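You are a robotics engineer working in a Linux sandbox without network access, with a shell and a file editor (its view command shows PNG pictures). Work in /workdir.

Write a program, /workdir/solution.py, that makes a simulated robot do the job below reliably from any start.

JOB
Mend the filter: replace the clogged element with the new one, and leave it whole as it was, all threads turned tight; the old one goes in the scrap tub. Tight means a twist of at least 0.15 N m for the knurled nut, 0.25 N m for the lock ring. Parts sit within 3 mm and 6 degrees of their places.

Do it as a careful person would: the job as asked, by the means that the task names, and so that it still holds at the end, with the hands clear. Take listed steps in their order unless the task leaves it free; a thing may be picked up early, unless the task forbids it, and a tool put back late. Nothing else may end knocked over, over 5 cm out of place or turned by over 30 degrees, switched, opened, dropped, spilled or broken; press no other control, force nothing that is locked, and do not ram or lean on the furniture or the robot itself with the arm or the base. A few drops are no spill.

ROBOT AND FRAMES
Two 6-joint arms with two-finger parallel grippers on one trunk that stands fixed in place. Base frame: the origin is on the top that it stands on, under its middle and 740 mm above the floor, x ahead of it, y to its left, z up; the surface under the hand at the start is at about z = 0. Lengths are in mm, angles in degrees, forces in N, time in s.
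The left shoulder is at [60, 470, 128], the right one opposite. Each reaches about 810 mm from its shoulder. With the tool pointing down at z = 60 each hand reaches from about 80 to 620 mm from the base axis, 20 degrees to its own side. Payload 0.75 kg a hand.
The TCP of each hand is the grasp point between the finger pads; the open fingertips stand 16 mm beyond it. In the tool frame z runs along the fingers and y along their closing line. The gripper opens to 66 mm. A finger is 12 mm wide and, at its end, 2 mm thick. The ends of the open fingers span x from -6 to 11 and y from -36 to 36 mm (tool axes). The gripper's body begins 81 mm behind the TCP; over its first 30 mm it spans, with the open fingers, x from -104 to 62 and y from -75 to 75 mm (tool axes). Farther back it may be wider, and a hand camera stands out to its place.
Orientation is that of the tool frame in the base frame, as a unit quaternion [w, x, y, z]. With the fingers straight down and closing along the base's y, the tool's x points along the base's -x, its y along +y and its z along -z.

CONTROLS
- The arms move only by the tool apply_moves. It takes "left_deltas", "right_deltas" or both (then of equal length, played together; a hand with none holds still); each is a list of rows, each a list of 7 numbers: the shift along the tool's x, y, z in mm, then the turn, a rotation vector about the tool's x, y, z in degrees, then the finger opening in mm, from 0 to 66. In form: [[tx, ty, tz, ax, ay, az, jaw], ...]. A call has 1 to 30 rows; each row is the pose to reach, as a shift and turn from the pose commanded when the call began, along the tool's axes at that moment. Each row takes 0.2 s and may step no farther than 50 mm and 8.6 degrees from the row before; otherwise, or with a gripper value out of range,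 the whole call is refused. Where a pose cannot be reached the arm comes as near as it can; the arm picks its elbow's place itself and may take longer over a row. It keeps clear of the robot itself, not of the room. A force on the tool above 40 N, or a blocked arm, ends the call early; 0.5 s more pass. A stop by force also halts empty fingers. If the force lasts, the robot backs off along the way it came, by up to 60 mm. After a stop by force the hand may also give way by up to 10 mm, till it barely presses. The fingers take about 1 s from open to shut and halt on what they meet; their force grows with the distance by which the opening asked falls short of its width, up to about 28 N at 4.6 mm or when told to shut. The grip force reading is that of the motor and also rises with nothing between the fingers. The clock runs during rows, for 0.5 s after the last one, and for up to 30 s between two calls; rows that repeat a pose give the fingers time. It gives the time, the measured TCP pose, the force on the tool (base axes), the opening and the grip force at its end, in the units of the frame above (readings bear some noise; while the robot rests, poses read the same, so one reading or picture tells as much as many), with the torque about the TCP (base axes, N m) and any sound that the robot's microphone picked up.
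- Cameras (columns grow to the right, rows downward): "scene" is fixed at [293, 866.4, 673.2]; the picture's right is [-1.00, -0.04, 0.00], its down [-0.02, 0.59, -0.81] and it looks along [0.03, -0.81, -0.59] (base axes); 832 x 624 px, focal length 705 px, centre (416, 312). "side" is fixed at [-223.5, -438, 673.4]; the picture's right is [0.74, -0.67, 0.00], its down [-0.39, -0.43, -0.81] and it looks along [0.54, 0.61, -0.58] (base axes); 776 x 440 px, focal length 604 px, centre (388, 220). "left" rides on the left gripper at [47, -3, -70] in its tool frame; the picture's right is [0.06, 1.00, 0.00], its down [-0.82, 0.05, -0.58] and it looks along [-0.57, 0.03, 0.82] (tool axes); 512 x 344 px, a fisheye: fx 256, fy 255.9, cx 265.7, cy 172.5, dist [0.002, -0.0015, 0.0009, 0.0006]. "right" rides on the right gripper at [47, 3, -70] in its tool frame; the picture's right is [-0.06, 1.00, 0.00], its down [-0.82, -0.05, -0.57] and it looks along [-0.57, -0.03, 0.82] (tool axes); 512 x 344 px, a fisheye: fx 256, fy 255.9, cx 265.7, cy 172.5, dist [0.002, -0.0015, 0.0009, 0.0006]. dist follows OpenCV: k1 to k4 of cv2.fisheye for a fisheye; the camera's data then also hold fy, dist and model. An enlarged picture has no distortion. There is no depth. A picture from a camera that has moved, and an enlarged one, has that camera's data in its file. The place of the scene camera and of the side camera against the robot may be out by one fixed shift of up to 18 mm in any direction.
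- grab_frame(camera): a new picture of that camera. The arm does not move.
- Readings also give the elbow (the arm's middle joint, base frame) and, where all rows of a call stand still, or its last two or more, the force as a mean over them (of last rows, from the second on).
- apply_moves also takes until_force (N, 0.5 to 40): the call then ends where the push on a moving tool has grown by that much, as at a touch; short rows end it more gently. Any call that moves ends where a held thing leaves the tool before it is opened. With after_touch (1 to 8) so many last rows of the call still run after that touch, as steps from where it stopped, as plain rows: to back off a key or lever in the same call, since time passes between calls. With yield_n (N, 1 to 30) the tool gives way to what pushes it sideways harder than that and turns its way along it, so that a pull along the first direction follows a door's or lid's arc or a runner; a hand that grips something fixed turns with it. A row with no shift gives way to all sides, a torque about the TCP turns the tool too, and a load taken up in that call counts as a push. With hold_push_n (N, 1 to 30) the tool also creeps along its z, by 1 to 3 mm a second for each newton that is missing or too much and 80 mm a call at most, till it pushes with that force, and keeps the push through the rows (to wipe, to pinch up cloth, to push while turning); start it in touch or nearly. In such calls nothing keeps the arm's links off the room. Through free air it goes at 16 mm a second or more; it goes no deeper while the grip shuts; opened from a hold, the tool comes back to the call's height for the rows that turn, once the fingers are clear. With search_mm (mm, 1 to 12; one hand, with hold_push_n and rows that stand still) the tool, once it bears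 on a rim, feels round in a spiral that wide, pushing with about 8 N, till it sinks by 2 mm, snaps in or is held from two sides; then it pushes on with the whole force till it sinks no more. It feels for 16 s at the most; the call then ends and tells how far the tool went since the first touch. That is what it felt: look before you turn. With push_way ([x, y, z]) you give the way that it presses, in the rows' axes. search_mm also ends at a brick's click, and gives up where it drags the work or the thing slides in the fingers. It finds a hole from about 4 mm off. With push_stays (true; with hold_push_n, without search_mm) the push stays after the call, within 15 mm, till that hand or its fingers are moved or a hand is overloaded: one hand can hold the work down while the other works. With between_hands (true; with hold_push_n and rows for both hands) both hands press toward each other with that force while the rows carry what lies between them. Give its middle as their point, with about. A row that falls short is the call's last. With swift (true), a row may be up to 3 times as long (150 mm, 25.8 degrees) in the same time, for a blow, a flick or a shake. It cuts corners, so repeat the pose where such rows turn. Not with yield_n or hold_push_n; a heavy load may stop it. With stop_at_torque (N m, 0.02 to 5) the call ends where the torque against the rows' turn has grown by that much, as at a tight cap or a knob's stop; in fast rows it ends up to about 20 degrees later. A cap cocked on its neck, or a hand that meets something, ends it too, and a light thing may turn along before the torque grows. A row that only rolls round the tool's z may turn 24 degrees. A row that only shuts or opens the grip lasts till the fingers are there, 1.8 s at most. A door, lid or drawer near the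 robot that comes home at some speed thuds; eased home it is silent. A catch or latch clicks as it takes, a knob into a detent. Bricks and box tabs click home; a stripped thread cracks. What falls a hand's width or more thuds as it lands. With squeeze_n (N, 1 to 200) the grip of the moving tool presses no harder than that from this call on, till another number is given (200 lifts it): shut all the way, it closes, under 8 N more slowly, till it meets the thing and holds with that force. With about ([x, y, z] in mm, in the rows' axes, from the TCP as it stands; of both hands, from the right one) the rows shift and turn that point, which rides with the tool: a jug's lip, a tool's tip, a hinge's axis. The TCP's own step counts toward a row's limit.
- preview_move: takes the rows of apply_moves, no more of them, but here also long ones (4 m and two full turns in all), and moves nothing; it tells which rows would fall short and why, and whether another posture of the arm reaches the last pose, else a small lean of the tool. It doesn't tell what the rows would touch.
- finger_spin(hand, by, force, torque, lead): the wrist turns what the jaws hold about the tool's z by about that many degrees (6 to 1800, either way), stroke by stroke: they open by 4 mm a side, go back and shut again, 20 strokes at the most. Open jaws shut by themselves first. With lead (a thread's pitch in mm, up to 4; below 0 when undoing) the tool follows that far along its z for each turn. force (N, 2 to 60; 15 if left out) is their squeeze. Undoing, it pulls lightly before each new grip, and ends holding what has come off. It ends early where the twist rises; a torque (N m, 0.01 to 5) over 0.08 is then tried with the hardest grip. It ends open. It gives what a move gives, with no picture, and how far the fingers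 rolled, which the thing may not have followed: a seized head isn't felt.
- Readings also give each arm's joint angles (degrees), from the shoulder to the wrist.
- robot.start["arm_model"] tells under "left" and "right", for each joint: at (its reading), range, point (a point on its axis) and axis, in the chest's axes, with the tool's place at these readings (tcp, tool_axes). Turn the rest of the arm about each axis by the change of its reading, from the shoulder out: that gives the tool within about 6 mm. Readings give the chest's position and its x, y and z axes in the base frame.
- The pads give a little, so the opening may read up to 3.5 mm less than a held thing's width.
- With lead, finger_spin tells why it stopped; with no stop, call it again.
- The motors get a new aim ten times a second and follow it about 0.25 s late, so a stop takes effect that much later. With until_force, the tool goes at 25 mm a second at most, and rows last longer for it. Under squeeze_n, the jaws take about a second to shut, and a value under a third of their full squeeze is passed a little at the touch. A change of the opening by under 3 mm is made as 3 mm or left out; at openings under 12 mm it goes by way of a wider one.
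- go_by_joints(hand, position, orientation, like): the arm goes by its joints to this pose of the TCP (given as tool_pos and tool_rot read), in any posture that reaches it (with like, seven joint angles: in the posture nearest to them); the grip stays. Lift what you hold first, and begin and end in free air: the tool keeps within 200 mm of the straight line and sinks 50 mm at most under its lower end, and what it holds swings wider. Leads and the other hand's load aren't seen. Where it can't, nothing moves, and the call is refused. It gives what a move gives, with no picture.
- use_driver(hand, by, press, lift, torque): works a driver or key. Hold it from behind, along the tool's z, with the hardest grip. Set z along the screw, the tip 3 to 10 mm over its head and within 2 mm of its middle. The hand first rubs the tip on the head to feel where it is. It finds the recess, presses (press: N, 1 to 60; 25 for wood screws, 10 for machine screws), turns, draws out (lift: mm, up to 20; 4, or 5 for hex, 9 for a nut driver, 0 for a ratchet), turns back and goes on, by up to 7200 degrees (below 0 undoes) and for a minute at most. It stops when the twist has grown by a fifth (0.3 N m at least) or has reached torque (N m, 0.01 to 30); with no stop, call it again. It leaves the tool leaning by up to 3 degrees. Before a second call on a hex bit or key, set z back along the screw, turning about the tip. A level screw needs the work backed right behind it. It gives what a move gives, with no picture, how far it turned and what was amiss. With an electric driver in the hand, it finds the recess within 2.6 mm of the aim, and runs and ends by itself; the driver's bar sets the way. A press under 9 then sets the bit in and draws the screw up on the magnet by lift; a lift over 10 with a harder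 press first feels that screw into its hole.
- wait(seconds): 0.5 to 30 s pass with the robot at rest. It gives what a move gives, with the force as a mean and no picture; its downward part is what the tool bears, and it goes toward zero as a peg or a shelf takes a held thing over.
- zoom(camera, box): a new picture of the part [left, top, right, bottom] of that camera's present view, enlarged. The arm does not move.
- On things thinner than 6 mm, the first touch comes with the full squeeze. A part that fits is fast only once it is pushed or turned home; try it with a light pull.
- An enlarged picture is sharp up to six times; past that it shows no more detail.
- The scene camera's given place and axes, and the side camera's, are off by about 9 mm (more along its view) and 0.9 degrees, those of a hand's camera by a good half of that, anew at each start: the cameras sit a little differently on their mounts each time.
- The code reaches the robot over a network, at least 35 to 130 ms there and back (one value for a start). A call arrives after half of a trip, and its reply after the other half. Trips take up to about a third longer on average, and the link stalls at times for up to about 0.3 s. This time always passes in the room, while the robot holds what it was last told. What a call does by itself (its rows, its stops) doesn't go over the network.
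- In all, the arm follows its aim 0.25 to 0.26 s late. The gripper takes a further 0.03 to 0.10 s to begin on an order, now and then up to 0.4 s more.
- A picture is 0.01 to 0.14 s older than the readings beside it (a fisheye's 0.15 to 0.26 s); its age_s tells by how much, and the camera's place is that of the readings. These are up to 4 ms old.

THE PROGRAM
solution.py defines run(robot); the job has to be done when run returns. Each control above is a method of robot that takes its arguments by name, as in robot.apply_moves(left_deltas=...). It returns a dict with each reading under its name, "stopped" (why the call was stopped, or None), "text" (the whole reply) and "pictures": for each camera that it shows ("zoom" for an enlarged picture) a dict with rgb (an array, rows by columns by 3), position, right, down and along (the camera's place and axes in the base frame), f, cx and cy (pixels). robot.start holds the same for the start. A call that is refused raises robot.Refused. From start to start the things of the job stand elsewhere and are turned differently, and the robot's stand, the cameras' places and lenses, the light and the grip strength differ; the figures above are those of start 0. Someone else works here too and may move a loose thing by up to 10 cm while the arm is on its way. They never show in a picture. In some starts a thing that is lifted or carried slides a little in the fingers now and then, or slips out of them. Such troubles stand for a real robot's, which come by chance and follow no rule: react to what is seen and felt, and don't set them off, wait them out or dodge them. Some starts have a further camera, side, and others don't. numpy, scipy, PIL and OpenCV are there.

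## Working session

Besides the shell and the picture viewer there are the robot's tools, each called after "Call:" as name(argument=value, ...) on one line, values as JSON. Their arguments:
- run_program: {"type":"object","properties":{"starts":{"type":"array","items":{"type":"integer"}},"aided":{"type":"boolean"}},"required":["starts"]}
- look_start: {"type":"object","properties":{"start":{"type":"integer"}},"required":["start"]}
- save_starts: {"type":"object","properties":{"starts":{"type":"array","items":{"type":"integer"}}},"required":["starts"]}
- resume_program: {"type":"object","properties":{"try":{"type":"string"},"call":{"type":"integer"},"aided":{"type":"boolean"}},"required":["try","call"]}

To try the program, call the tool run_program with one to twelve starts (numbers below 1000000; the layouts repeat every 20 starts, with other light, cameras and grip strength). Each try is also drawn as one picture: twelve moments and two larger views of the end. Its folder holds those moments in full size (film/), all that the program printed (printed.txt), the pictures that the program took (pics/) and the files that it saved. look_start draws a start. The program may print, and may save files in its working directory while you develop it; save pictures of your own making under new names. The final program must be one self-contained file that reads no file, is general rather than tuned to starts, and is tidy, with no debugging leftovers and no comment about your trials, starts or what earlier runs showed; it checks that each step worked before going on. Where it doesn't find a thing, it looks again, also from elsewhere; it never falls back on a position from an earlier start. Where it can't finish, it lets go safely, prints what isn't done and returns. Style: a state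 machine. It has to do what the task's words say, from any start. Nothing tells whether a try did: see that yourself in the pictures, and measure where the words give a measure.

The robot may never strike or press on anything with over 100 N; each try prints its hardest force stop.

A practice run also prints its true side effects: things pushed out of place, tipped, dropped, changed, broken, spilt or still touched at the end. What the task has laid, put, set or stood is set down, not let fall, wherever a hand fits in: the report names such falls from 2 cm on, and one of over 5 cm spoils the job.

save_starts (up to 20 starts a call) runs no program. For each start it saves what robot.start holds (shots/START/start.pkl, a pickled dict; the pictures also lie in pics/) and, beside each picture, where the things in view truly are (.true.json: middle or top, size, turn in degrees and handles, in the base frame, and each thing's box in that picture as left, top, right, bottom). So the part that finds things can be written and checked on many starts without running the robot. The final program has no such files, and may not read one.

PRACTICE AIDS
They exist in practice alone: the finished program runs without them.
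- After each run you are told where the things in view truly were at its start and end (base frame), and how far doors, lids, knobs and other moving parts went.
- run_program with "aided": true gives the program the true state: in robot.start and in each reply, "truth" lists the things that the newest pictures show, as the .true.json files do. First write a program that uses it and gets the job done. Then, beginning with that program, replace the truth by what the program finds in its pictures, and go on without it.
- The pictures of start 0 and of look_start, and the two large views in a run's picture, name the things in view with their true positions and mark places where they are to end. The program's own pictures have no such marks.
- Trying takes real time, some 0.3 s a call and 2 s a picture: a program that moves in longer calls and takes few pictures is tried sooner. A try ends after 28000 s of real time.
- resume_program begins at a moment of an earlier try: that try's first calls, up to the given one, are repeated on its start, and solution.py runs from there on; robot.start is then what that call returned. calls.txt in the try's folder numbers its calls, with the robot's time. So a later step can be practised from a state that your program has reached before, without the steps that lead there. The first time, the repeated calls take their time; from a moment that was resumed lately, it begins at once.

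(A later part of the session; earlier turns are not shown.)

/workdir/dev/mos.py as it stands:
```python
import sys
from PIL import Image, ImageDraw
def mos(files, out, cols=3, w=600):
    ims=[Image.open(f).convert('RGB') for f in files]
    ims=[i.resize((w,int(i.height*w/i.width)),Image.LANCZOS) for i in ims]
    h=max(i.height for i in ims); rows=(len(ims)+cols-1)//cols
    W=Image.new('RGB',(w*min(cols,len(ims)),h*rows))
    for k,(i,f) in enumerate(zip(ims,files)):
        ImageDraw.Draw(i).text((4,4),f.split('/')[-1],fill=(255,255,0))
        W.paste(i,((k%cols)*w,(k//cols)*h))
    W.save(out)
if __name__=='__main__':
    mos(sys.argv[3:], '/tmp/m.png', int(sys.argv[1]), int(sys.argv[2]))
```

View /tmp/m.png

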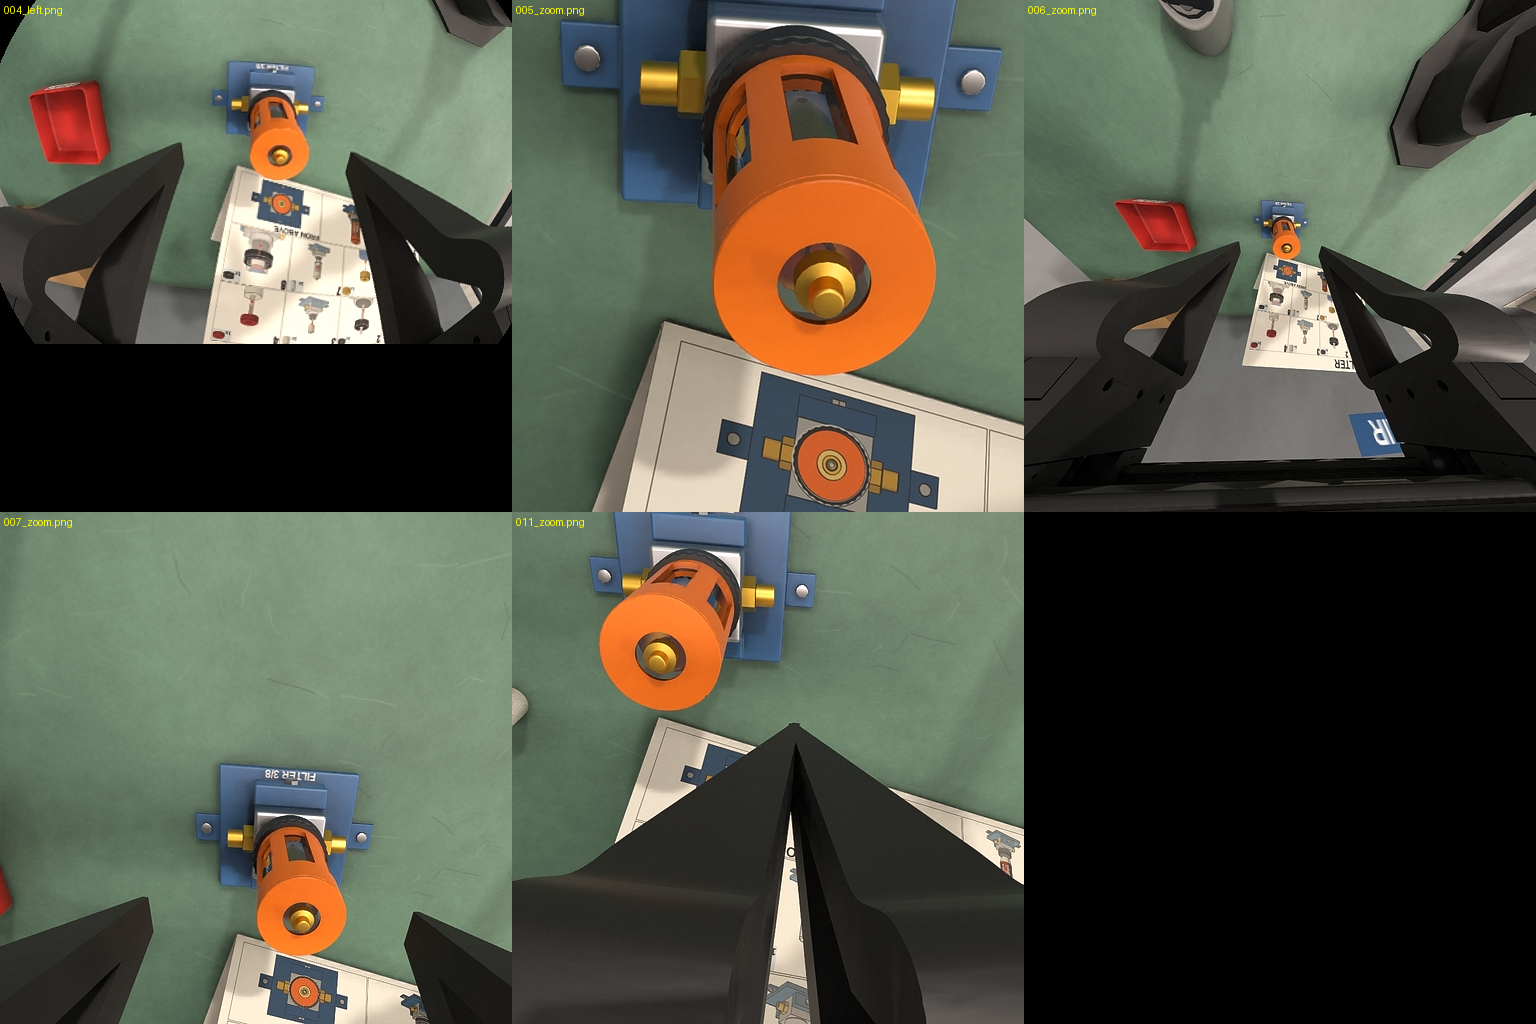

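```bash
cd /workdir; cat > dev/lib0.py <<'EOF'
import numpy as np, pickle, time
from scipy.spatial.transform import Rotation as Rot
from PIL import Image
np.set_printoptions(precision=2, suppress=True, linewidth=200)
DOWN = np.diag([-1., 1., -1.])
def Rz(a): return Rot.from_euler('z', a, degrees=True).as_matrix()
def Ry(a): return Rot.from_euler('y', a, degrees=True).as_matrix()
def Rx(a): return Rot.from_euler('x', a, degrees=True).as_matrix()
def ori(yaw=0, tilt=0): return Rz(yaw) @ Ry(-tilt) @ DOWN
def q2R(q): return Rot.from_quat([q[1], q[2], q[3], q[0]]).as_matrix()
def R2q(R):
    q = Rot.from_matrix(R).as_quat(); return [float(q[3]), float(q[0]), float(q[1]), float(q[2])]
def rv(R): return np.degrees(Rot.from_matrix(R).as_rotvec())
def vr(v): return Rot.from_rotvec(np.radians(v)).as_matrix()
LOG = []
def save(): pickle.dump(LOG, open('log.pkl', 'wb'))
class Arm:
    def __init__(s, robot, side):
        s.robot, s.side = robot, side
        s.take(robot.start)
        s.cp, s.cR = s.p + [0, 0, 6], DOWN.copy()
        s.jaw = 66
    def take(s, r):
        if s.side + '_tool_pos' in r:
            s.r = r
            s.p = np.array(r[s.side + '_tool_pos']); s.R = q2R(r[s.side + '_tool_rot'])
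            s.q = np.array(r[s.side + '_joint angles']); s.gap = r[s.side + '_finger_gap']
            s.F = np.array(r.get(s.side + '_mean force', r[s.side + '_ft_force'])); s.M = np.array(r[s.side + '_moment'])
        return r
    def show(s, tag=''):
        print(f"{tag:10s} t={s.r['time']:.1f} p={s.p} dp={s.p-s.cp} dR={rv(s.R@s.cR.T)} q={s.q} F={s.F} M={s.M} gap={s.gap} gf={s.r[s.side+'_finger_force']} {s.r['stopped'] or ''} {s.r.get('sound','')}")
        LOG.append(dict(kind='state', tag=tag, side=s.side, cp=s.cp.copy(), cR=s.cR.copy(), r={k: v for k, v in s.r.items() if k != 'pictures'}))
    def joints(s, p, R, **kw):
        s.take(s.robot.go_by_joints(hand=s.side, position=[float(x) for x in p], orientation=R2q(R), **kw))
        s.cp, s.cR = np.array(p, float), R.copy()
    def rows(s, poses, **kw):
        while poses:
            part, poses = poses[:30], poses[30:]
            rows = [[*map(float, s.cR.T @ (p - s.cp)), *map(float, rv(s.cR.T @ R)), float(j)] for p, R, j in part]
            r = s.take(s.robot.apply_moves(**{s.side + '_deltas': rows}, **kw))
            s.cp, s.cR, s.jaw = np.array(part[-1][0], float), part[-1][1], part[-1][2]
            if r['stopped']: break
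        return r
    def move(s, p=None, R=None, jaw=None, step=30, astep=7, hold=0, **kw):
        p = s.cp if p is None else np.array(p, float); R = s.cR if R is None else R
        jaw = s.jaw if jaw is None else jaw
        w = rv(s.cR.T @ R)
        n = max(1, int(np.ceil(max(np.linalg.norm(p - s.cp) / step, np.linalg.norm(w) / astep))))
        poses = [(s.cp + (p - s.cp) * k / n, s.cR @ vr(w * k / n), jaw) for k in range(1, n + 1)]
        return s.rows(poses + [poses[-1]] * hold, **kw)
    def zoom(s, box, tag='', cam=None):
        r = s.robot.zoom(camera=cam or s.side, box=[float(b) for b in box])
        LOG.append(dict(kind='pic', tag=tag, cam=cam or s.side, side=s.side, pic=r['pictures']['zoom'], truth=r.get('truth'), cp=s.cp.copy(), cR=s.cR.copy(), r={k: v for k, v in s.r.items() if k != 'pictures'}))
        return r
def proj_fish(cam, P):
    d = np.asarray(P, float) - cam['position']
    x, y, z = d @ cam['right'], d @ cam['down'], d @ cam['along']
    if cam.get('model') != 'fisheye': return np.array([cam['cx'] + cam['f'] * x / z, cam['cy'] + cam['f'] * y / z])
    r = np.hypot(x, y); th = np.arctan2(r, z)
    return np.array([cam['cx'] + cam['f'] * th * x / r, cam['cy'] + cam['f'] * th * y / r])
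def hand_cam(robot, arm):
    c0 = robot.start['pictures'][arm.side]
    p0 = np.array(robot.start[arm.side + '_tool_pos']); R0 = q2R(robot.start[arm.side + '_tool_rot'])
    T = arm.R @ R0.T
    c = dict(c0); c['position'] = arm.p + T @ (c0['position'] - p0)
    for k in ('right', 'down', 'along'): c[k] = T @ c0[k]
    return c
def truth(r, name):
    for t in r.get('truth') or []:
        if t['name'] == name and 'centre' in t: return t
def tshow(r, *names):
    for n in names:
        t = truth(r, n); print('    truth', n, t and (t['centre'], 'yaw', t['yaw'], 'tilt', t['tilt'], t['foot_top_z']))
EOF
cat > dev/e1.py <<'EOF'
def run(robot):
    L = Arm(robot, 'left'); Rr = Arm(robot, 'right')
    F = np.array(truth(robot.start, 'bowl guard')['centre']); F[2] = 0
    Rr.joints([300, -300, 330], DOWN); Rr.show('right')
    L.joints(F + [0, 0, 260], DOWN); L.show('j')
    for k in range(3):
        L.take(robot.wait(seconds=3)); L.show('wait')
    for ax in range(3):
        for d in [1]*6 + [-1]*12 + [1]*6:
            e = np.zeros(3); e[ax] = d * 1.5
            L.move(L.cp + e); L.show(f'ax{ax} {d}')
    def look(tag):
        L.take(robot.wait(seconds=0.5)); L.show(tag)
        c = hand_cam(robot, L)
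        pts = np.array([proj_fish(c, F + d) for d in ([60, 85, 0], [-60, 85, 0], [60, -85, 0], [-60, -85, 0], [25, 25, 176], [-25, -25, 176], [25, -25, 176], [-25, 25, 176])])
        lo, hi = pts.min(0) - 10, pts.max(0) + 10
        L.zoom([max(lo[0], 0), max(lo[1], 0), min(hi[0], 512), min(hi[1], 344)], tag)
    for yaw in (0, -60, -120, -150, 60):
        for dx, z in ((0, 260), (-50, 230)):
            R = ori(yaw)
            L.move(F + Rz(yaw) @ [dx, 0, z], R); look(f'y{yaw} {dx}')
    for yaw in (0, -30, -60, -90, -120):
        L.move(F + Rz(yaw) @ [-100, 0, 230], ori(yaw, 0))
        L.move(F + Rz(yaw) @ [-110, 0, 130], ori(yaw, 20)); look(f'y{yaw} t20')
        L.move(F + Rz(yaw) @ [-80, 0, 100], ori(yaw, 45)); look(f'y{yaw} t45')
        L.move(F + Rz(yaw) @ [-100, 0, 230], ori(yaw, 0))
    save()
EOF
cat dev/lib0.py dev/e1.py > solution.py
```

```text
(no output)
```

Call:
run_program(starts=[15], aided=true)

```text
start 15: the program ran to its end; ended at 143 s after 147 calls; force stops 0; side effects: none; picture: runs/004_start15/film.png
truly, at the start (base frame, mm): swirl vane middle [320.0, 150.0, 76.0], turned -90.0 degrees; new element middle [486.0, 180.0, 18.0], turned -153.0 degrees; clear filter bowl middle [320.0, 150.0, 120.0], turned -90.0 degrees; knurled nut middle [320.0, 150.0, 145.0], turned -90.0 degrees; lock ring middle [320.0, 150.0, 64.0], turned -90.0 degrees; bowl guard middle [320.0, 150.0, 121.0], turned -90.0 degrees; clogged element middle [320.0, 150.0, 100.0], turned -90.0 degrees; scrap tub top [350.0, -180.0, 4.0], turned -90.0 degrees; leaflet middle [625.0, 76.0, 133.0], turned -91.0 degrees; scrap tub middle [350.0, -180.0, 23.0], turned -90.0 degrees
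truly, at the end (base frame, mm): swirl vane middle [320.0, 150.0, 76.0], turned -90.0 degrees; new element middle [486.0, 180.0, 18.0], turned -153.0 degrees; end seal middle [320.0, 150.0, 122.0], turned -90.0 degrees; baffle disc middle [320.0, 150.0, 133.0], turned -90.0 degrees; clear filter bowl middle [320.0, 150.0, 120.0], turned -90.0 degrees; knurled nut middle [320.0, 150.0, 145.0], turned -90.0 degrees; lock ring middle [320.0, 150.0, 64.0], turned -90.0 degrees; bowl guard middle [320.0, 150.0, 121.0], turned -90.0 degrees; clogged element middle [320.0, 150.0, 100.0], turned -90.0 degrees; scrap tub top [350.0, -180.0, 4.0], turned -90.0 degrees; leaflet middle [625.0, 76.0, 133.0], turned -91.0 degrees; scrap tub middle [350.0, -180.0, 23.0], turned -90.0 degrees
 
y60 0      t=99.3 p=[341.4 162.6 230.6] dp=[ 21.4  12.6 -29.4] dR=[ 2.4  -0.19 77.39] q=[  47.7   12.9    0.    72.8   -0.3   96.5 -175. ] F=[-0.59  1.19 -2.77] M=[-0.04 -0.04  0.06] gap=66.0 gf=0.0  
y60 -50    t=101.6 p=[372.4 126.4 206.5] dp=[ 77.4  19.7 -23.5] dR=[ 1.55  0.04 76.92] q=[  47.8   22.6    0.    62.8   -0.1   96.  -175.4] F=[-5.36  5.2  -3.22] M=[ 0.01 -0.06  0.07] gap=66.0 gf=0.1  
y0 t20     t=105.3 p=[379.8 119.9 106.7] dp=[169.8 -30.1 -23.3] dR=[  0.94  -1.46 137.27] q=[  47.2   42.4    0.    50.8    1.   107.9 -175.3] F=[-6.82  7.15 -1.58] M=[-0.03 -0.04  0.03] gap=66.0 gf=0.1  
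y0 t45     t=108.0 p=[364.1 135.2  85. ] dp=[124.1 -14.8 -15. ] dR=[ -8.05   2.65 136.92] q=[  46.8   53.5    0.    39.7    2.5  125.1 -175.3] F=[-3.02  2.79  0.55] M=[ 0.   -0.05 -0.02] gap=66.0 gf=0.1  
y-30 t20   t=113.5 p=[377.3 114.7 116.6] dp=[152.56 -90.3  -13.4 ] dR=[ -8.08   4.   166.17] q=[  48.2   36.3    0.    58.3    0.    99.3 -175.2] F=[-6.17  5.91 -1.64] M=[ 0.01 -0.09  0.08] gap=66.0 gf=0.1  
y-30 t45   t=116.6 p=[360.8 132.9  84.6] dp=[110.08 -57.1  -15.4 ] dR=[ -7.79   4.35 166.12] q=[  47.5   54.     0.    39.2    2.1  125.7 -175.3] F=[-7.89  8.22 -1.18] M=[-0.07 -0.07 -0.05] gap=66.0 gf=0.0  
y-60 t20   t=122.1 p=[376.2 114.2 116.2] dp=[ 111.2  -131.06  -13.8 ] dR=[   6.8    -5.63 -163.68] q=[  48.5   36.3    0.    58.5   -0.2   99.3 -175.3] F=[-5.84  6.04 -1.62] M=[-0.04 -0.12  0.01] gap=66.0 gf=0.0  
y-60 t45   t=124.8 p=[359.5 132.2  84.3] dp=[ 79.5  -87.08 -15.7 ] dR=[   6.96   -5.96 -163.84] q=[  47.8   53.6    0.    39.8    1.7  125.3 -175.3] F=[-7.86  8.27 -0.5 ] M=[ 0.   -0.08  0.03] gap=66.0 gf=0.1  
y-90 t20   t=130.3 p=[373.6 111.9 115.9] dp=[  53.6 -148.1  -14.1] dR=[   4.53   -6.48 -134.1 ] q=[  48.9   36.2    0.    58.7   -0.2   99.1 -175.3] F=[-6.3   5.99 -1.29] M=[-0.02 -0.05  0.03] gap=66.0 gf=0.0  
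y-90 t45   t=133.0 p=[357.4 130.7  84.5] dp=[ 37.4 -99.3 -15.5] dR=[   4.5    -6.37 -134.25] q=[  48.2   53.8    0.    39.6    1.7  125.6 -175.3] F=[-6.82  7.15 -0.13] M=[-0.03  0.02  0.05] gap=66.0 gf=0.1  
y-120 t20  t=138.5 p=[371.8 111.6 116.6] dp=[  -3.2  -133.66  -13.4 ] dR=[   2.85   -6.79 -104.56] q=[  49.2   35.8    0.    59.1   -0.5   98.8 -175.2] F=[-5.75  6.09 -1.36] M=[ 0.02 -0.09  0.07] gap=66.0 gf=0.1  
y-120 t45  t=141.2 p=[355.  129.8  83.5] dp=[ -5.   -89.48 -16.5 ] dR=[   2.65   -6.8  -104.7 ] q=[  48.5   53.3    0.    40.6    1.5  124.9 -175.3] F=[-7.76  8.33 -0.82] M=[-0.02 -0.12 -0.02] gap=66.0 gf=0.1
```

```bash
cd /workdir; cut -c1-135 runs/004_start15/printed.txt | head -90
```

```text
right      t=1.5 p=[ 299.3 -302.6  323.8] dp=[-0.7 -2.6 -6.2] dR=[-1.03  1.15  0.23] q=[ 35.1  -9.2   0.   81.8  -0.2 108.9  34.7] F=[-
j          t=2.5 p=[321.6 151.7 256.8] dp=[ 1.6  1.7 -3.2] dR=[ 0.46  0.34 -0.23] q=[50.6 11.4  0.  69.7 -0.1 99.5 50.4] F=[ 0.5 -0.4  
wait       t=6.2 p=[321.7 151.3 255.7] dp=[ 1.7  1.3 -4.3] dR=[ 0.57  0.34 -0.11] q=[50.7 11.5  0.  69.9  0.  99.4 50.5] F=[0.47 0.46 1
wait       t=9.8 p=[321.5 151.2 255.2] dp=[ 1.5  1.2 -4.8] dR=[ 0.57  0.34 -0.11] q=[50.7 11.5  0.  69.9  0.  99.4 50.5] F=[0.09 0.6  1
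wait       t=13.4 p=[321.2 151.3 254.8] dp=[ 1.2  1.3 -5.2] dR=[ 0.69  0.46 -0.11] q=[50.7 11.5  0.  70.   0.  99.4 50.5] F=[-0.11  0.5
ax0 1      t=14.2 p=[321.1 150.8 254.2] dp=[-0.4  0.8 -5.8] dR=[ 0.69  0.46 -0.11] q=[50.7 11.6  0.  70.   0.  99.4 50.5] F=[-1.6  2.5 
ax0 1      t=15.1 p=[321.6 150.7 252.7] dp=[-1.4  0.7 -7.3] dR=[ 0.92  0.69 -0.11] q=[50.7 11.9  0.  69.9  0.  99.4 50.5] F=[-4.   4.6 
ax0 1      t=15.9 p=[321.7 150.6 252.9] dp=[-2.8  0.6 -7.1] dR=[ 1.03  0.8  -0.11] q=[50.7 11.9  0.  69.8  0.  99.6 50.5] F=[-3.8  5.5 
ax0 1      t=16.7 p=[322.1 149.5 252.3] dp=[-3.9 -0.5 -7.7] dR=[ 1.03  0.8  -0.11] q=[50.7 12.2  0.  69.5  0.  99.6 50.5] F=[-4.2  4.7 
ax0 1      t=17.5 p=[324.6 150.1 252.5] dp=[-2.9  0.1 -7.5] dR=[ 1.03  0.8  -0.11] q=[50.5 12.5  0.  69.1  0.  99.7 50.3] F=[-4.6  5.2 
ax0 1      t=18.4 p=[325.2 150.  252.4] dp=[-3.8  0.  -7.6] dR=[ 1.03  0.8  -0.11] q=[50.4 12.6  0.  69.   0.  99.8 50.2] F=[-5.2  5.7 
ax0 -1     t=19.2 p=[325.7 149.6 252.6] dp=[-1.8 -0.4 -7.4] dR=[ 0.92  0.69 -0.11] q=[50.3 12.6  0.  68.9  0.  99.7 50.2] F=[-0.1  0.4 
ax0 -1     t=20.0 p=[325.8 149.6 252.6] dp=[-0.2 -0.4 -7.4] dR=[ 0.92  0.69 -0.11] q=[50.3 12.6  0.  68.9  0.  99.7 50.2] F=[0.1 0.  0.
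ax0 -1     t=20.9 p=[325.8 149.6 252.5] dp=[ 1.3 -0.4 -7.5] dR=[ 0.92  0.69 -0.11] q=[50.3 12.6  0.  68.9  0.  99.6 50.2] F=[-0.3 -0.8 
ax0 -1     t=21.7 p=[325.8 149.6 252.5] dp=[ 2.8 -0.4 -7.5] dR=[ 0.92  0.69 -0.11] q=[50.3 12.6  0.  68.9  0.  99.6 50.2] F=[ 3.  -3.3 
ax0 -1     t=22.5 p=[325.  150.4 249.9] dp=[  3.5   0.4 -10.1] dR=[1.15 0.92 0.  ] q=[50.3 12.6  0.  69.4  0.  99.5 50.3] F=[ 4.9 -4.9 
ax0 -1     t=23.3 p=[323.8 149.9 248.3] dp=[  3.8  -0.1 -11.7] dR=[1.26 1.03 0.  ] q=[50.5 12.6  0.  69.8  0.  99.4 50.4] F=[ 4.5 -4.1 
ax0 -1     t=24.1 p=[322.  149.6 248.3] dp=[  3.5  -0.4 -11.7] dR=[ 1.37  1.03 -0.11] q=[50.7 12.4  0.  70.   0.  99.4 50.6] F=[ 4.7 -4
ax0 -1     t=25.0 p=[320.4 149.1 248.4] dp=[  3.4  -0.9 -11.6] dR=[1.26 1.03 0.  ] q=[50.9 12.3  0.  70.2  0.  99.3 50.8] F=[ 5.1 -6.7 
ax0 -1     t=25.8 p=[318.9 149.7 248.7] dp=[  3.4  -0.3 -11.3] dR=[1.26 1.03 0.  ] q=[51.  11.9  0.  70.6  0.  99.2 50.9] F=[ 4.9 -6.3 
ax0 -1     t=26.6 p=[317.6 149.5 248.3] dp=[  3.6  -0.5 -11.7] dR=[1.26 1.03 0.  ] q=[51.2 11.8  0.  70.9  0.  99.  51.2] F=[ 5.3 -5.8 
ax0 -1     t=27.5 p=[316.1 149.  248.4] dp=[  3.6  -1.  -11.6] dR=[1.26 1.03 0.  ] q=[51.4 11.6  0.  71.1  0.  99.  51.4] F=[ 5.6 -5.6 
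ax0 -1     t=28.4 p=[314.6 149.5 247.8] dp=[  3.6  -0.5 -12.2] dR=[1.26 1.03 0.  ] q=[51.5 11.3  0.  71.6  0.  98.8 51.5] F=[ 5.7 -5.1 
ax0 1      t=29.2 p=[314.2 149.3 247.8] dp=[  1.7  -0.7 -12.2] dR=[1.26 1.03 0.  ] q=[51.6 11.3  0.  71.6  0.  98.8 51.5] F=[ 2.  -2.3 
ax0 1      t=30.3 p=[313.9 149.8 248.1] dp=[ -0.1  -0.2 -11.9] dR=[1.37 1.15 0.  ] q=[51.6 11.3  0.  71.6  0.  98.9 51.5] F=[-0.7  1.9 
ax0 1      t=31.1 p=[314.2 149.5 249.1] dp=[ -1.3  -0.5 -10.9] dR=[1.26 1.03 0.  ] q=[51.6 11.3  0.  71.3  0.  99.  51.6] F=[-3.3  3.7 
ax0 1      t=31.9 p=[314.4 149.4 249.9] dp=[ -2.6  -0.6 -10.1] dR=[ 1.26  1.03 -0.11] q=[51.6 11.3  0.  71.2  0.  99.1 51.4] F=[-2.7  2
ax0 1      t=32.8 p=[315.3 149.4 250.9] dp=[-3.2 -0.6 -9.1] dR=[ 1.15  0.8  -0.11] q=[51.5 11.3  0.  71.   0.  99.1 51.3] F=[-3.7  3.1 
ax0 1      t=33.6 p=[316.4 149.8 252.2] dp=[-3.6 -0.2 -7.8] dR=[ 1.03  0.8  -0.11] q=[51.3 11.4  0.  70.7  0.  99.2 51.2] F=[-4.5  3.6 
ax1 1      t=34.4 p=[317.3 150.5 252.2] dp=[-2.7 -1.  -7.8] dR=[ 1.03  0.8  -0.11] q=[51.2 11.4  0.  70.7  0.  99.2 51. ] F=[-2.1  1.5 
ax1 1      t=35.3 p=[318.2 151.  252.2] dp=[-1.8 -2.  -7.8] dR=[ 1.03  0.8  -0.11] q=[51.  11.4  0.  70.7  0.  99.2 50.9] F=[ 1.6 -2.2 
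ax1 1      t=36.1 p=[318.7 151.7 251.1] dp=[-1.3 -2.8 -8.9] dR=[ 1.03  0.8  -0.11] q=[50.9 11.4  0.  70.9  0.  99.1 50.7] F=[ 3.2 -4.8 
ax1 1      t=36.9 p=[319.8 152.2 250.7] dp=[-0.2 -3.8 -9.3] dR=[ 1.03  0.8  -0.11] q=[50.7 11.4  0.  71.   0.  99.  50.6] F=[ 3.7 -5.2 
ax1 1      t=37.7 p=[319.9 153.7 248.8] dp=[ -0.1  -3.8 -11.2] dR=[ 1.26  1.03 -0.11] q=[50.6 11.4  0.  71.4  0.  98.9 50.4] F=[ 3.4 -5
ax1 1      t=38.6 p=[320.1 155.2 248.6] dp=[  0.1  -3.8 -11.4] dR=[ 1.26  1.15 -0.11] q=[50.4 11.2  0.  71.7  0.  98.9 50.3] F=[ 4.7 -6
ax1 -1     t=39.4 p=[320.2 155.1 248.5] dp=[  0.2  -2.4 -11.5] dR=[ 1.26  1.03 -0.11] q=[50.4 11.2  0.  71.7  0.  98.8 50.3] F=[ 2.1 -3
ax1 -1     t=40.2 p=[319.9 155.5 248.6] dp=[ -0.1  -0.5 -11.4] dR=[ 1.37  1.15 -0.11] q=[50.4 11.2  0.  71.7  0.  98.9 50.3] F=[-1.   0
ax1 -1     t=41.0 p=[319.9 155.5 248.7] dp=[ -0.1   1.  -11.3] dR=[ 1.37  1.15 -0.11] q=[50.4 11.1  0.  71.7  0.  98.9 50.3] F=[-0.8  1
ax1 -1     t=41.8 p=[320.1 154.9 249.7] dp=[  0.1   1.9 -10.3] dR=[ 1.15  1.03 -0.11] q=[50.4 11.1  0.  71.5  0.  98.9 50.3] F=[-3.5  3
ax1 -1     t=42.7 p=[320.6 154.7 251.9] dp=[ 0.6  3.2 -8.1] dR=[ 1.03  0.8  -0.11] q=[50.5 11.1  0.  71.1  0.  99.1 50.3] F=[-3.7  4.3 
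ax1 -1     t=43.5 p=[320.4 152.7 252.5] dp=[ 0.4  2.7 -7.5] dR=[1.03 0.8  0.  ] q=[50.6 11.4  0.  70.6  0.  99.2 50.6] F=[-2.5  4.5 -3.
ax1 -1     t=44.3 p=[321.1 151.6 252.6] dp=[ 1.1  3.1 -7.4] dR=[1.03 0.8  0.  ] q=[50.7 11.7  0.  70.1  0.  99.4 50.6] F=[-4.3  5.4 -3.
ax1 -1     t=45.1 p=[320.6 150.2 251.9] dp=[ 0.6  3.2 -8.1] dR=[ 1.03  0.8  -0.11] q=[50.8 11.9  0.  70.   0.  99.4 50.7] F=[-3.5  5.8 
ax1 -1     t=46.0 p=[320.9 149.2 252.3] dp=[ 0.9  3.7 -7.7] dR=[1.03 0.8  0.  ] q=[50.9 12.1  0.  69.7  0.  99.5 50.8] F=[-3.   5.  -3.
ax1 -1     t=46.8 p=[320.6 147.2 252.2] dp=[ 0.6  3.2 -7.8] dR=[1.03 0.8  0.  ] q=[51.1 12.4  0.  69.3  0.  99.7 51. ] F=[-3.6  5.9 -3.
ax1 -1     t=47.6 p=[320.7 145.5 252.5] dp=[ 0.7  3.  -7.5] dR=[1.03 0.8  0.  ] q=[51.2 12.7  0.  68.8  0.  99.8 51.2] F=[-4.5  5.8 -3.
ax1 -1     t=48.5 p=[320.6 143.8 252.4] dp=[ 0.6  2.8 -7.6] dR=[1.03 0.8  0.  ] q=[ 51.4  13.    0.   68.4   0.  100.   51.3] F=[-3.5  
ax1 1      t=49.3 p=[320.6 143.7 252.5] dp=[ 0.6  1.2 -7.5] dR=[1.03 0.8  0.  ] q=[ 51.4  13.    0.   68.3   0.  100.   51.3] F=[-2.   
ax1 1      t=50.1 p=[320.8 143.6 252.5] dp=[ 0.8 -0.4 -7.5] dR=[0.92 0.69 0.  ] q=[51.4 13.   0.  68.3  0.  99.9 51.3] F=[ 1.  -3.5  1.
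ax1 1      t=50.9 p=[320.5 143.7 251.2] dp=[ 0.5 -1.8 -8.8] dR=[1.03 0.8  0.  ] q=[51.4 13.   0.  68.6  0.  99.8 51.3] F=[ 3.5 -4.4  3.
ax1 1      t=51.8 p=[320.2 144.2 249.1] dp=[  0.2  -2.8 -10.9] dR=[1.26 1.03 0.  ] q=[51.4 13.   0.  69.   0.  99.6 51.3] F=[ 3.6 -5.8 
ax1 1      t=52.6 p=[319.6 145.1 247.7] dp=[ -0.4  -3.4 -12.3] dR=[1.37 1.15 0.  ] q=[51.4 12.8  0.  69.5  0.  99.5 51.3] F=[ 3.6 -5.7 
ax1 1      t=53.4 p=[319.6 145.6 247.5] dp=[ -0.4  -4.4 -12.5] dR=[ 1.37  1.15 -0.11] q=[51.3 12.8  0.  69.7  0.  99.4 51.2] F=[ 4.  -6
ax2 1      t=54.2 p=[319.3 146.4 247.6] dp=[ -0.7  -3.6 -13.9] dR=[ 1.49  1.15 -0.11] q=[51.3 12.7  0.  69.7  0.  99.5 51.1] F=[ 2.2 -3
ax2 1      t=55.1 p=[319.  147.2 247.8] dp=[ -1.   -2.8 -15.2] dR=[ 1.72  1.26 -0.11] q=[51.3 12.7  0.  69.7  0.  99.8 51.1] F=[ 1.2 -1
ax2 1      t=55.9 p=[318.8 148.  249.4] dp=[ -1.2  -2.  -15.1] dR=[ 1.83  1.37 -0.11] q=[ 51.2  12.7   0.   69.4   0.  100.2  51.1] F=[
ax2 1      t=56.8 p=[318.7 148.2 249.8] dp=[ -1.3  -1.8 -16.2] dR=[ 1.83  1.37 -0.11] q=[ 51.2  12.7   0.   69.3   0.  100.4  51.1] F=[
ax2 1      t=57.6 p=[318.8 147.8 252.8] dp=[ -1.2  -2.2 -14.7] dR=[ 1.72  1.26 -0.11] q=[ 51.2  12.7   0.   68.7   0.  100.7  51. ] F=[
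ax2 1      t=58.4 p=[318.7 148.  256.3] dp=[ -1.3  -2.  -12.7] dR=[ 1.49  1.15 -0.11] q=[ 51.2  12.7   0.   68.1   0.  101.2  51. ] F=[
ax2 -1     t=59.2 p=[319.  147.8 256.4] dp=[ -1.   -2.2 -11.1] dR=[ 1.37  1.15 -0.11] q=[ 51.2  12.6   0.   68.1   0.  101.1  51. ] F=[
ax2 -1     t=60.0 p=[319.9 146.8 256.5] dp=[-0.1 -3.2 -9.5] dR=[ 1.15  0.92 -0.11] q=[ 51.2  12.6   0.   68.1   0.  100.7  51. ] F=[ 3.
ax2 -1     t=60.8 p=[320.2 146.6 253.8] dp=[  0.2  -3.4 -10.7] dR=[ 1.15  0.92 -0.11] q=[ 51.2  12.6   0.   68.6   0.  100.3  51. ] F=[
ax2 -1     t=61.7 p=[319.9 147.  251.3] dp=[ -0.1  -3.  -11.7] dR=[ 1.26  1.03 -0.11] q=[ 51.2  12.6   0.   69.1   0.  100.   51. ] F=[
ax2 -1     t=62.5 p=[320.  146.9 249.9] dp=[  0.   -3.1 -11.6] dR=[ 1.26  1.03 -0.11] q=[51.2 12.6  0.  69.4  0.  99.7 51. ] F=[ 4.2 -5
ax2 -1     t=63.4 p=[320.4 146.8 249.4] dp=[  0.4  -3.2 -10.6] dR=[ 1.26  1.03 -0.11] q=[51.2 12.6  0.  69.5  0.  99.5 51. ] F=[ 3.8 -5
ax2 -1     t=64.2 p=[320.6 146.2 247.3] dp=[  0.6  -3.8 -11.2] dR=[ 1.26  1.03 -0.11] q=[51.2 12.6  0.  69.9  0.  99.1 51. ] F=[ 3.9 -5
ax2 -1     t=65.0 p=[320.2 146.7 245.3] dp=[  0.2  -3.3 -11.7] dR=[ 1.26  1.15 -0.11] q=[51.1 12.5  0.  70.4  0.  98.8 51. ] F=[ 3.6 -5
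ax2 -1     t=65.8 p=[320.1 147.2 243.1] dp=[  0.1  -2.8 -12.4] dR=[ 1.26  1.15 -0.11] q=[51.1 12.4  0.  70.9  0.  98.4 51. ] F=[ 4.6 -5
ax2 -1     t=66.7 p=[320.3 147.  243.1] dp=[  0.3  -3.  -10.9] dR=[ 1.26  1.03 -0.11] q=[51.1 12.4  0.  71.   0.  98.3 51. ] F=[ 3.5 -4
ax2 -1     t=67.5 p=[320.  147.3 240.8] dp=[  0.   -2.7 -11.7] dR=[ 1.37  1.15 -0.11] q=[51.1 12.3  0.  71.6  0.  97.9 51. ] F=[ 4.6 -5
ax2 -1     t=68.3 p=[320.3 147.  240.7] dp=[  0.3  -3.  -10.3] dR=[ 1.26  1.03 -0.11] q=[51.1 12.3  0.  71.6  0.  97.7 51. ] F=[ 4.1 -5
ax2 1      t=69.2 p=[320.1 147.2 240.7] dp=[  0.1  -2.8 -11.8] dR=[ 1.26  1.03 -0.11] q=[51.1 12.3  0.  71.7  0.  97.8 51. ] F=[ 1.8 -2
ax2 1      t=70.0 p=[319.7 147.8 240.8] dp=[ -0.3  -2.2 -13.2] dR=[ 1.37  1.15 -0.11] q=[51.1 12.3  0.  71.7  0.  98.  51. ] F=[ 0.3 -1
ax2 1      t=70.8 p=[319.  149.1 241. ] dp=[ -1.   -0.9 -14.5] dR=[ 1.72  1.37 -0.11] q=[51.1 12.2  0.  71.6  0.  98.4 51. ] F=[-0.7  0
ax2 1      t=71.8 p=[318.7 149.2 242.3] dp=[ -1.3  -0.8 -14.7] dR=[1.72 1.37 0.  ] q=[51.1 12.2  0.  71.4  0.  98.6 51. ] F=[-0.4  0.8 
ax2 1      t=72.6 p=[319.  149.  244.7] dp=[ -1.   -1.  -13.8] dR=[1.6  1.26 0.  ] q=[51.1 12.2  0.  71.   0.  98.9 51. ] F=[-0.9  2.  
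ax2 1      t=73.5 p=[318.7 149.2 245.9] dp=[ -1.3  -0.8 -14.1] dR=[1.6  1.26 0.  ] q=[51.1 12.2  0.  70.7  0.  99.2 51. ] F=[-0.6  0.6 
y0 0       t=75.4 p=[318.9 149.3 247.3] dp=[ -1.1  -0.7 -12.7] dR=[1.49 1.15 0.  ] q=[51.1 12.2  0.  70.5  0.  99.3 51. ] F=[-1.35  1.5
y0 -50     t=77.7 p=[271.  149.6 220.1] dp=[ 1.  -0.4 -9.9] dR=[ 1.26  0.8  -0.23] q=[56.6  5.8  0.  84.4  0.  91.5 56.3] F=[ 3.88 -5.2
y-60 0     t=81.4 p=[316.9 150.1 251.9] dp=[-3.1  0.1 -8.1] dR=[0.93 0.92 0.25] q=[51.2 11.4  0.  70.8  0.1 99.1 -8.6] F=[-4.72  4.41 -
y-60 -50   t=83.7 p=[293.8 191.4 221.7] dp=[-1.2 -1.9 -8.3] dR=[0.98 1.02 0.16] q=[50.   1.8  0.  89.1  0.1 90.5 -9.9] F=[ 3.24 -4.83  
y-120 0    t=87.3 p=[321.1 153.3 251.9] dp=[ 1.1  3.3 -8.1] dR=[0.74 0.56 0.77] q=[ 50.5  11.2   0.   71.    0.   98.8 -68.7] F=[-3.66 
y-120 -50  t=89.8 p=[345.  191.  219.2] dp=[  0.   -2.3 -10.8] dR=[1.3  1.41 0.16] q=[ 44.4   9.    0.   80.3   0.   92.7 -75.6] F=[ 4.
y-150 0    t=92.7 p=[320.6 152.4 252.9] dp=[ 0.6  2.4 -7.1] dR=[0.88 0.71 0.6 ] q=[ 50.6  11.4   0.   70.6   0.   99.2 -98.9] F=[-3.77 
y-150 -50  t=95.0 p=[362.1 175.  226.5] dp=[-1.2  0.  -3.5] dR=[0.32 0.56 0.13] q=[  44.3   12.8    0.    73.6    0.1   94.1 -105.7] F=
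y60 0      t=99.3 p=[341.4 162.6 230.6] dp=[ 21.4  12.6 -29.4] dR=[ 2.4  -0.19 77.39] q=[  47.7   12.9    0.    72.8   -0.3   96.5 -175
y60 -50    t=101.6 p=[372.4 126.4 206.5] dp=[ 77.4  19.7 -23.5] dR=[ 1.55  0.04 76.92] q=[  47.8   22.6    0.    62.8   -0.1   96.  -17
y0 t20     t=105.3 p=[379.8 119.9 106.7] dp=[169.8 -30.1 -23.3] dR=[  0.94  -1.46 137.27] q=[  47.2   42.4    0.    50.8    1.   107.9 
y0 t45     t=108.0 p=[364.1 135.2  85. ] dp=[124.1 -14.8 -15. ] dR=[ -8.05   2.65 136.92] q=[  46.8   53.5    0.    39.7    2.5  125.1 
y-30 t20   t=113.5 p=[377.3 114.7 116.6] dp=[152.56 -90.3  -13.4 ] dR=[ -8.08   4.   166.17] q=[  48.2   36.3    0.    58.3    0.    99
```

```bash
cd /workdir; ls runs/004_start15/pics/*zoom.png | head -12 | xargs python3 dev/mos.py 4 480
```

```text
(no output)
```

View /tmp/m.png

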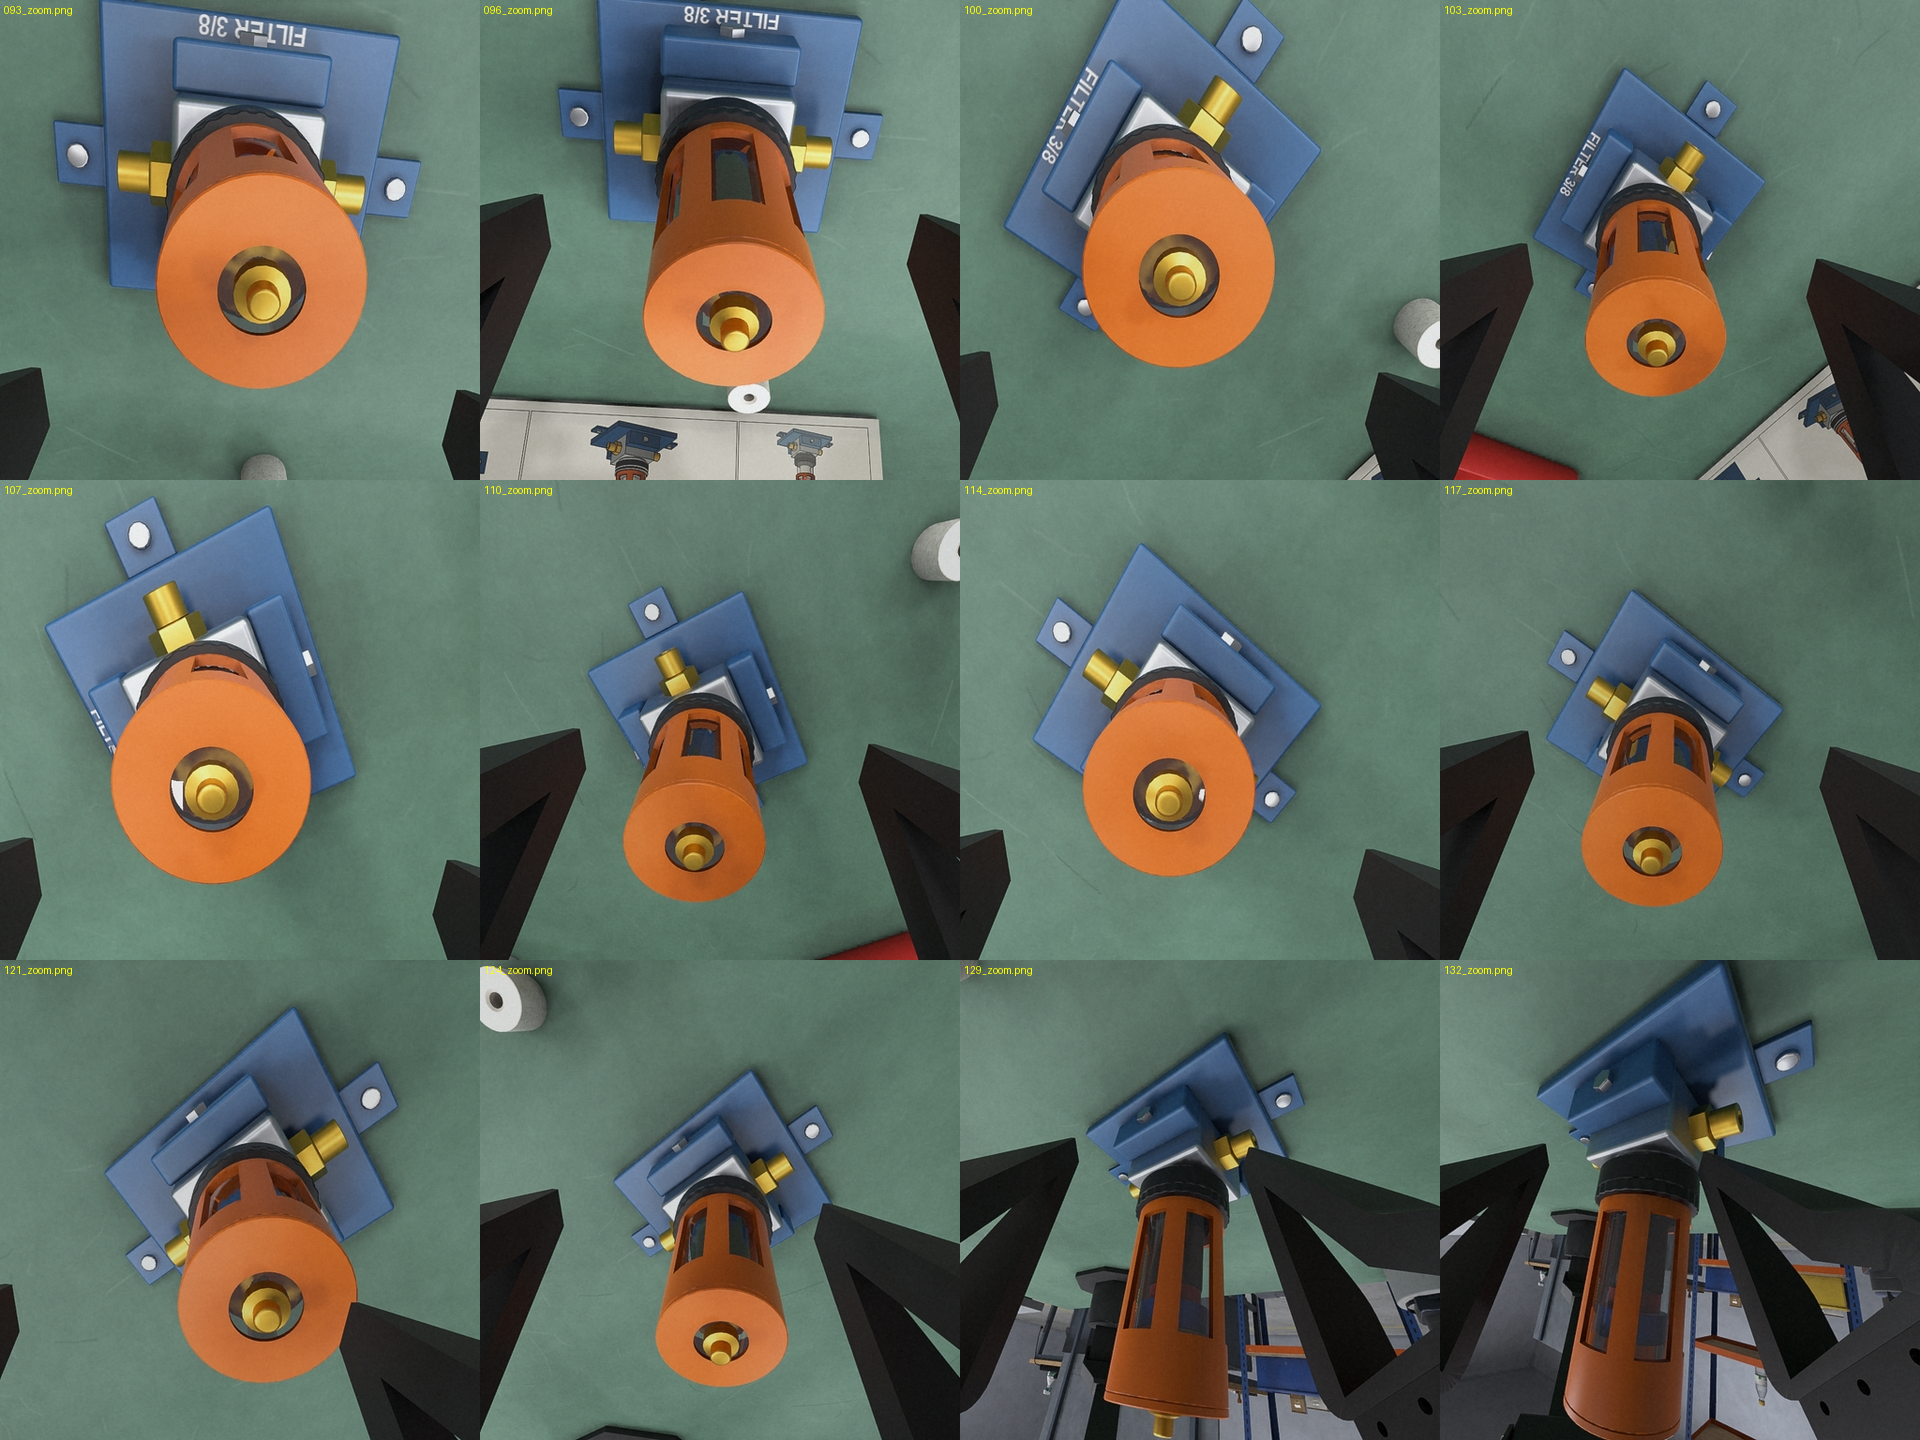

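View /workdir/runs/002_start4/filt.png

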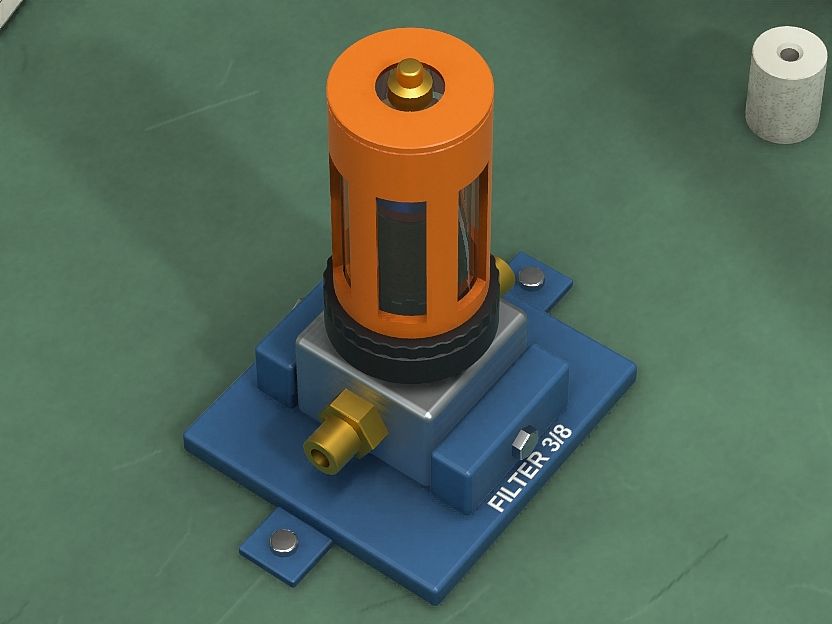

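```bash
cd /workdir; cat > /tmp/a.py <<'EOF'
import json,numpy as np
np.set_printoptions(precision=1,suppress=True)
c=json.load(open('runs/002_start4/pics/007_zoom.json'))
c={k:np.array(v) for k,v in c.items()}
def bp(u,v,z):
    d=c['along']+c['right']*(u-c['cx'])/c['f']+c['down']*(v-c['cy'])/c['f']
    return c['position']+d*(z-c['position'][2])/d[2]
o=bp(411,88,167); print(o); o=o-[0,0,167]
for n,u,v,z in [('pl bottom',185,449,0),('pl bottom',436,605,0),('pl bottom',636,381,0),('pl top',184,433,8),('pl top',437,590,8),('pl top',636,365,8),('tab',239,548,3),('tab',296,583,3),('tab',520,252,3),('tab',573,282,3),('bolt',283,539,6),('bolt',531,274,6),('block',297,338,50),('block',429,417,50),('block',526,316,50),('jaw',431,453,30),('jaw',470,478,30),('jaw',568,365,30),('jaw bottom',470,515,8),('g',327,88,167),('g',495,90,167)]:
    print(n,bp(u,v,z)-o)
EOF
python3 /tmp/a.py
```

```text
[323.3  39.2 167. ]
pl bottom [53.7 60.8  0. ]
pl bottom [-55.  60.   0.]
pl bottom [-56.  -58.6   0. ]
pl top [54.3 60.   8. ]
pl top [-54.9  59.3   8. ]
pl top [-55.1 -59.1   8. ]
tab [10.9 83.2  3. ]
tab [-13.3  82.7   3. ]
tab [ 10.6 -80.6   3. ]
tab [-13.3 -80.6   3. ]
bolt [-0.1 73.   6. ]
bolt [ -0.1 -72.4   6. ]
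block [27.2 28.8 50. ]
block [-28.8  28.8  50. ]
block [-29.7 -25.6  50. ]
jaw [-29.4  28.4  30. ]
jaw [-46.   28.8  30. ]
jaw [-45.  -30.1  30. ]
jaw bottom [-45.9  28.3   8. ]
g [ 21.1  15.8 167. ]
g [-21.6 -15.1 167. ]
```

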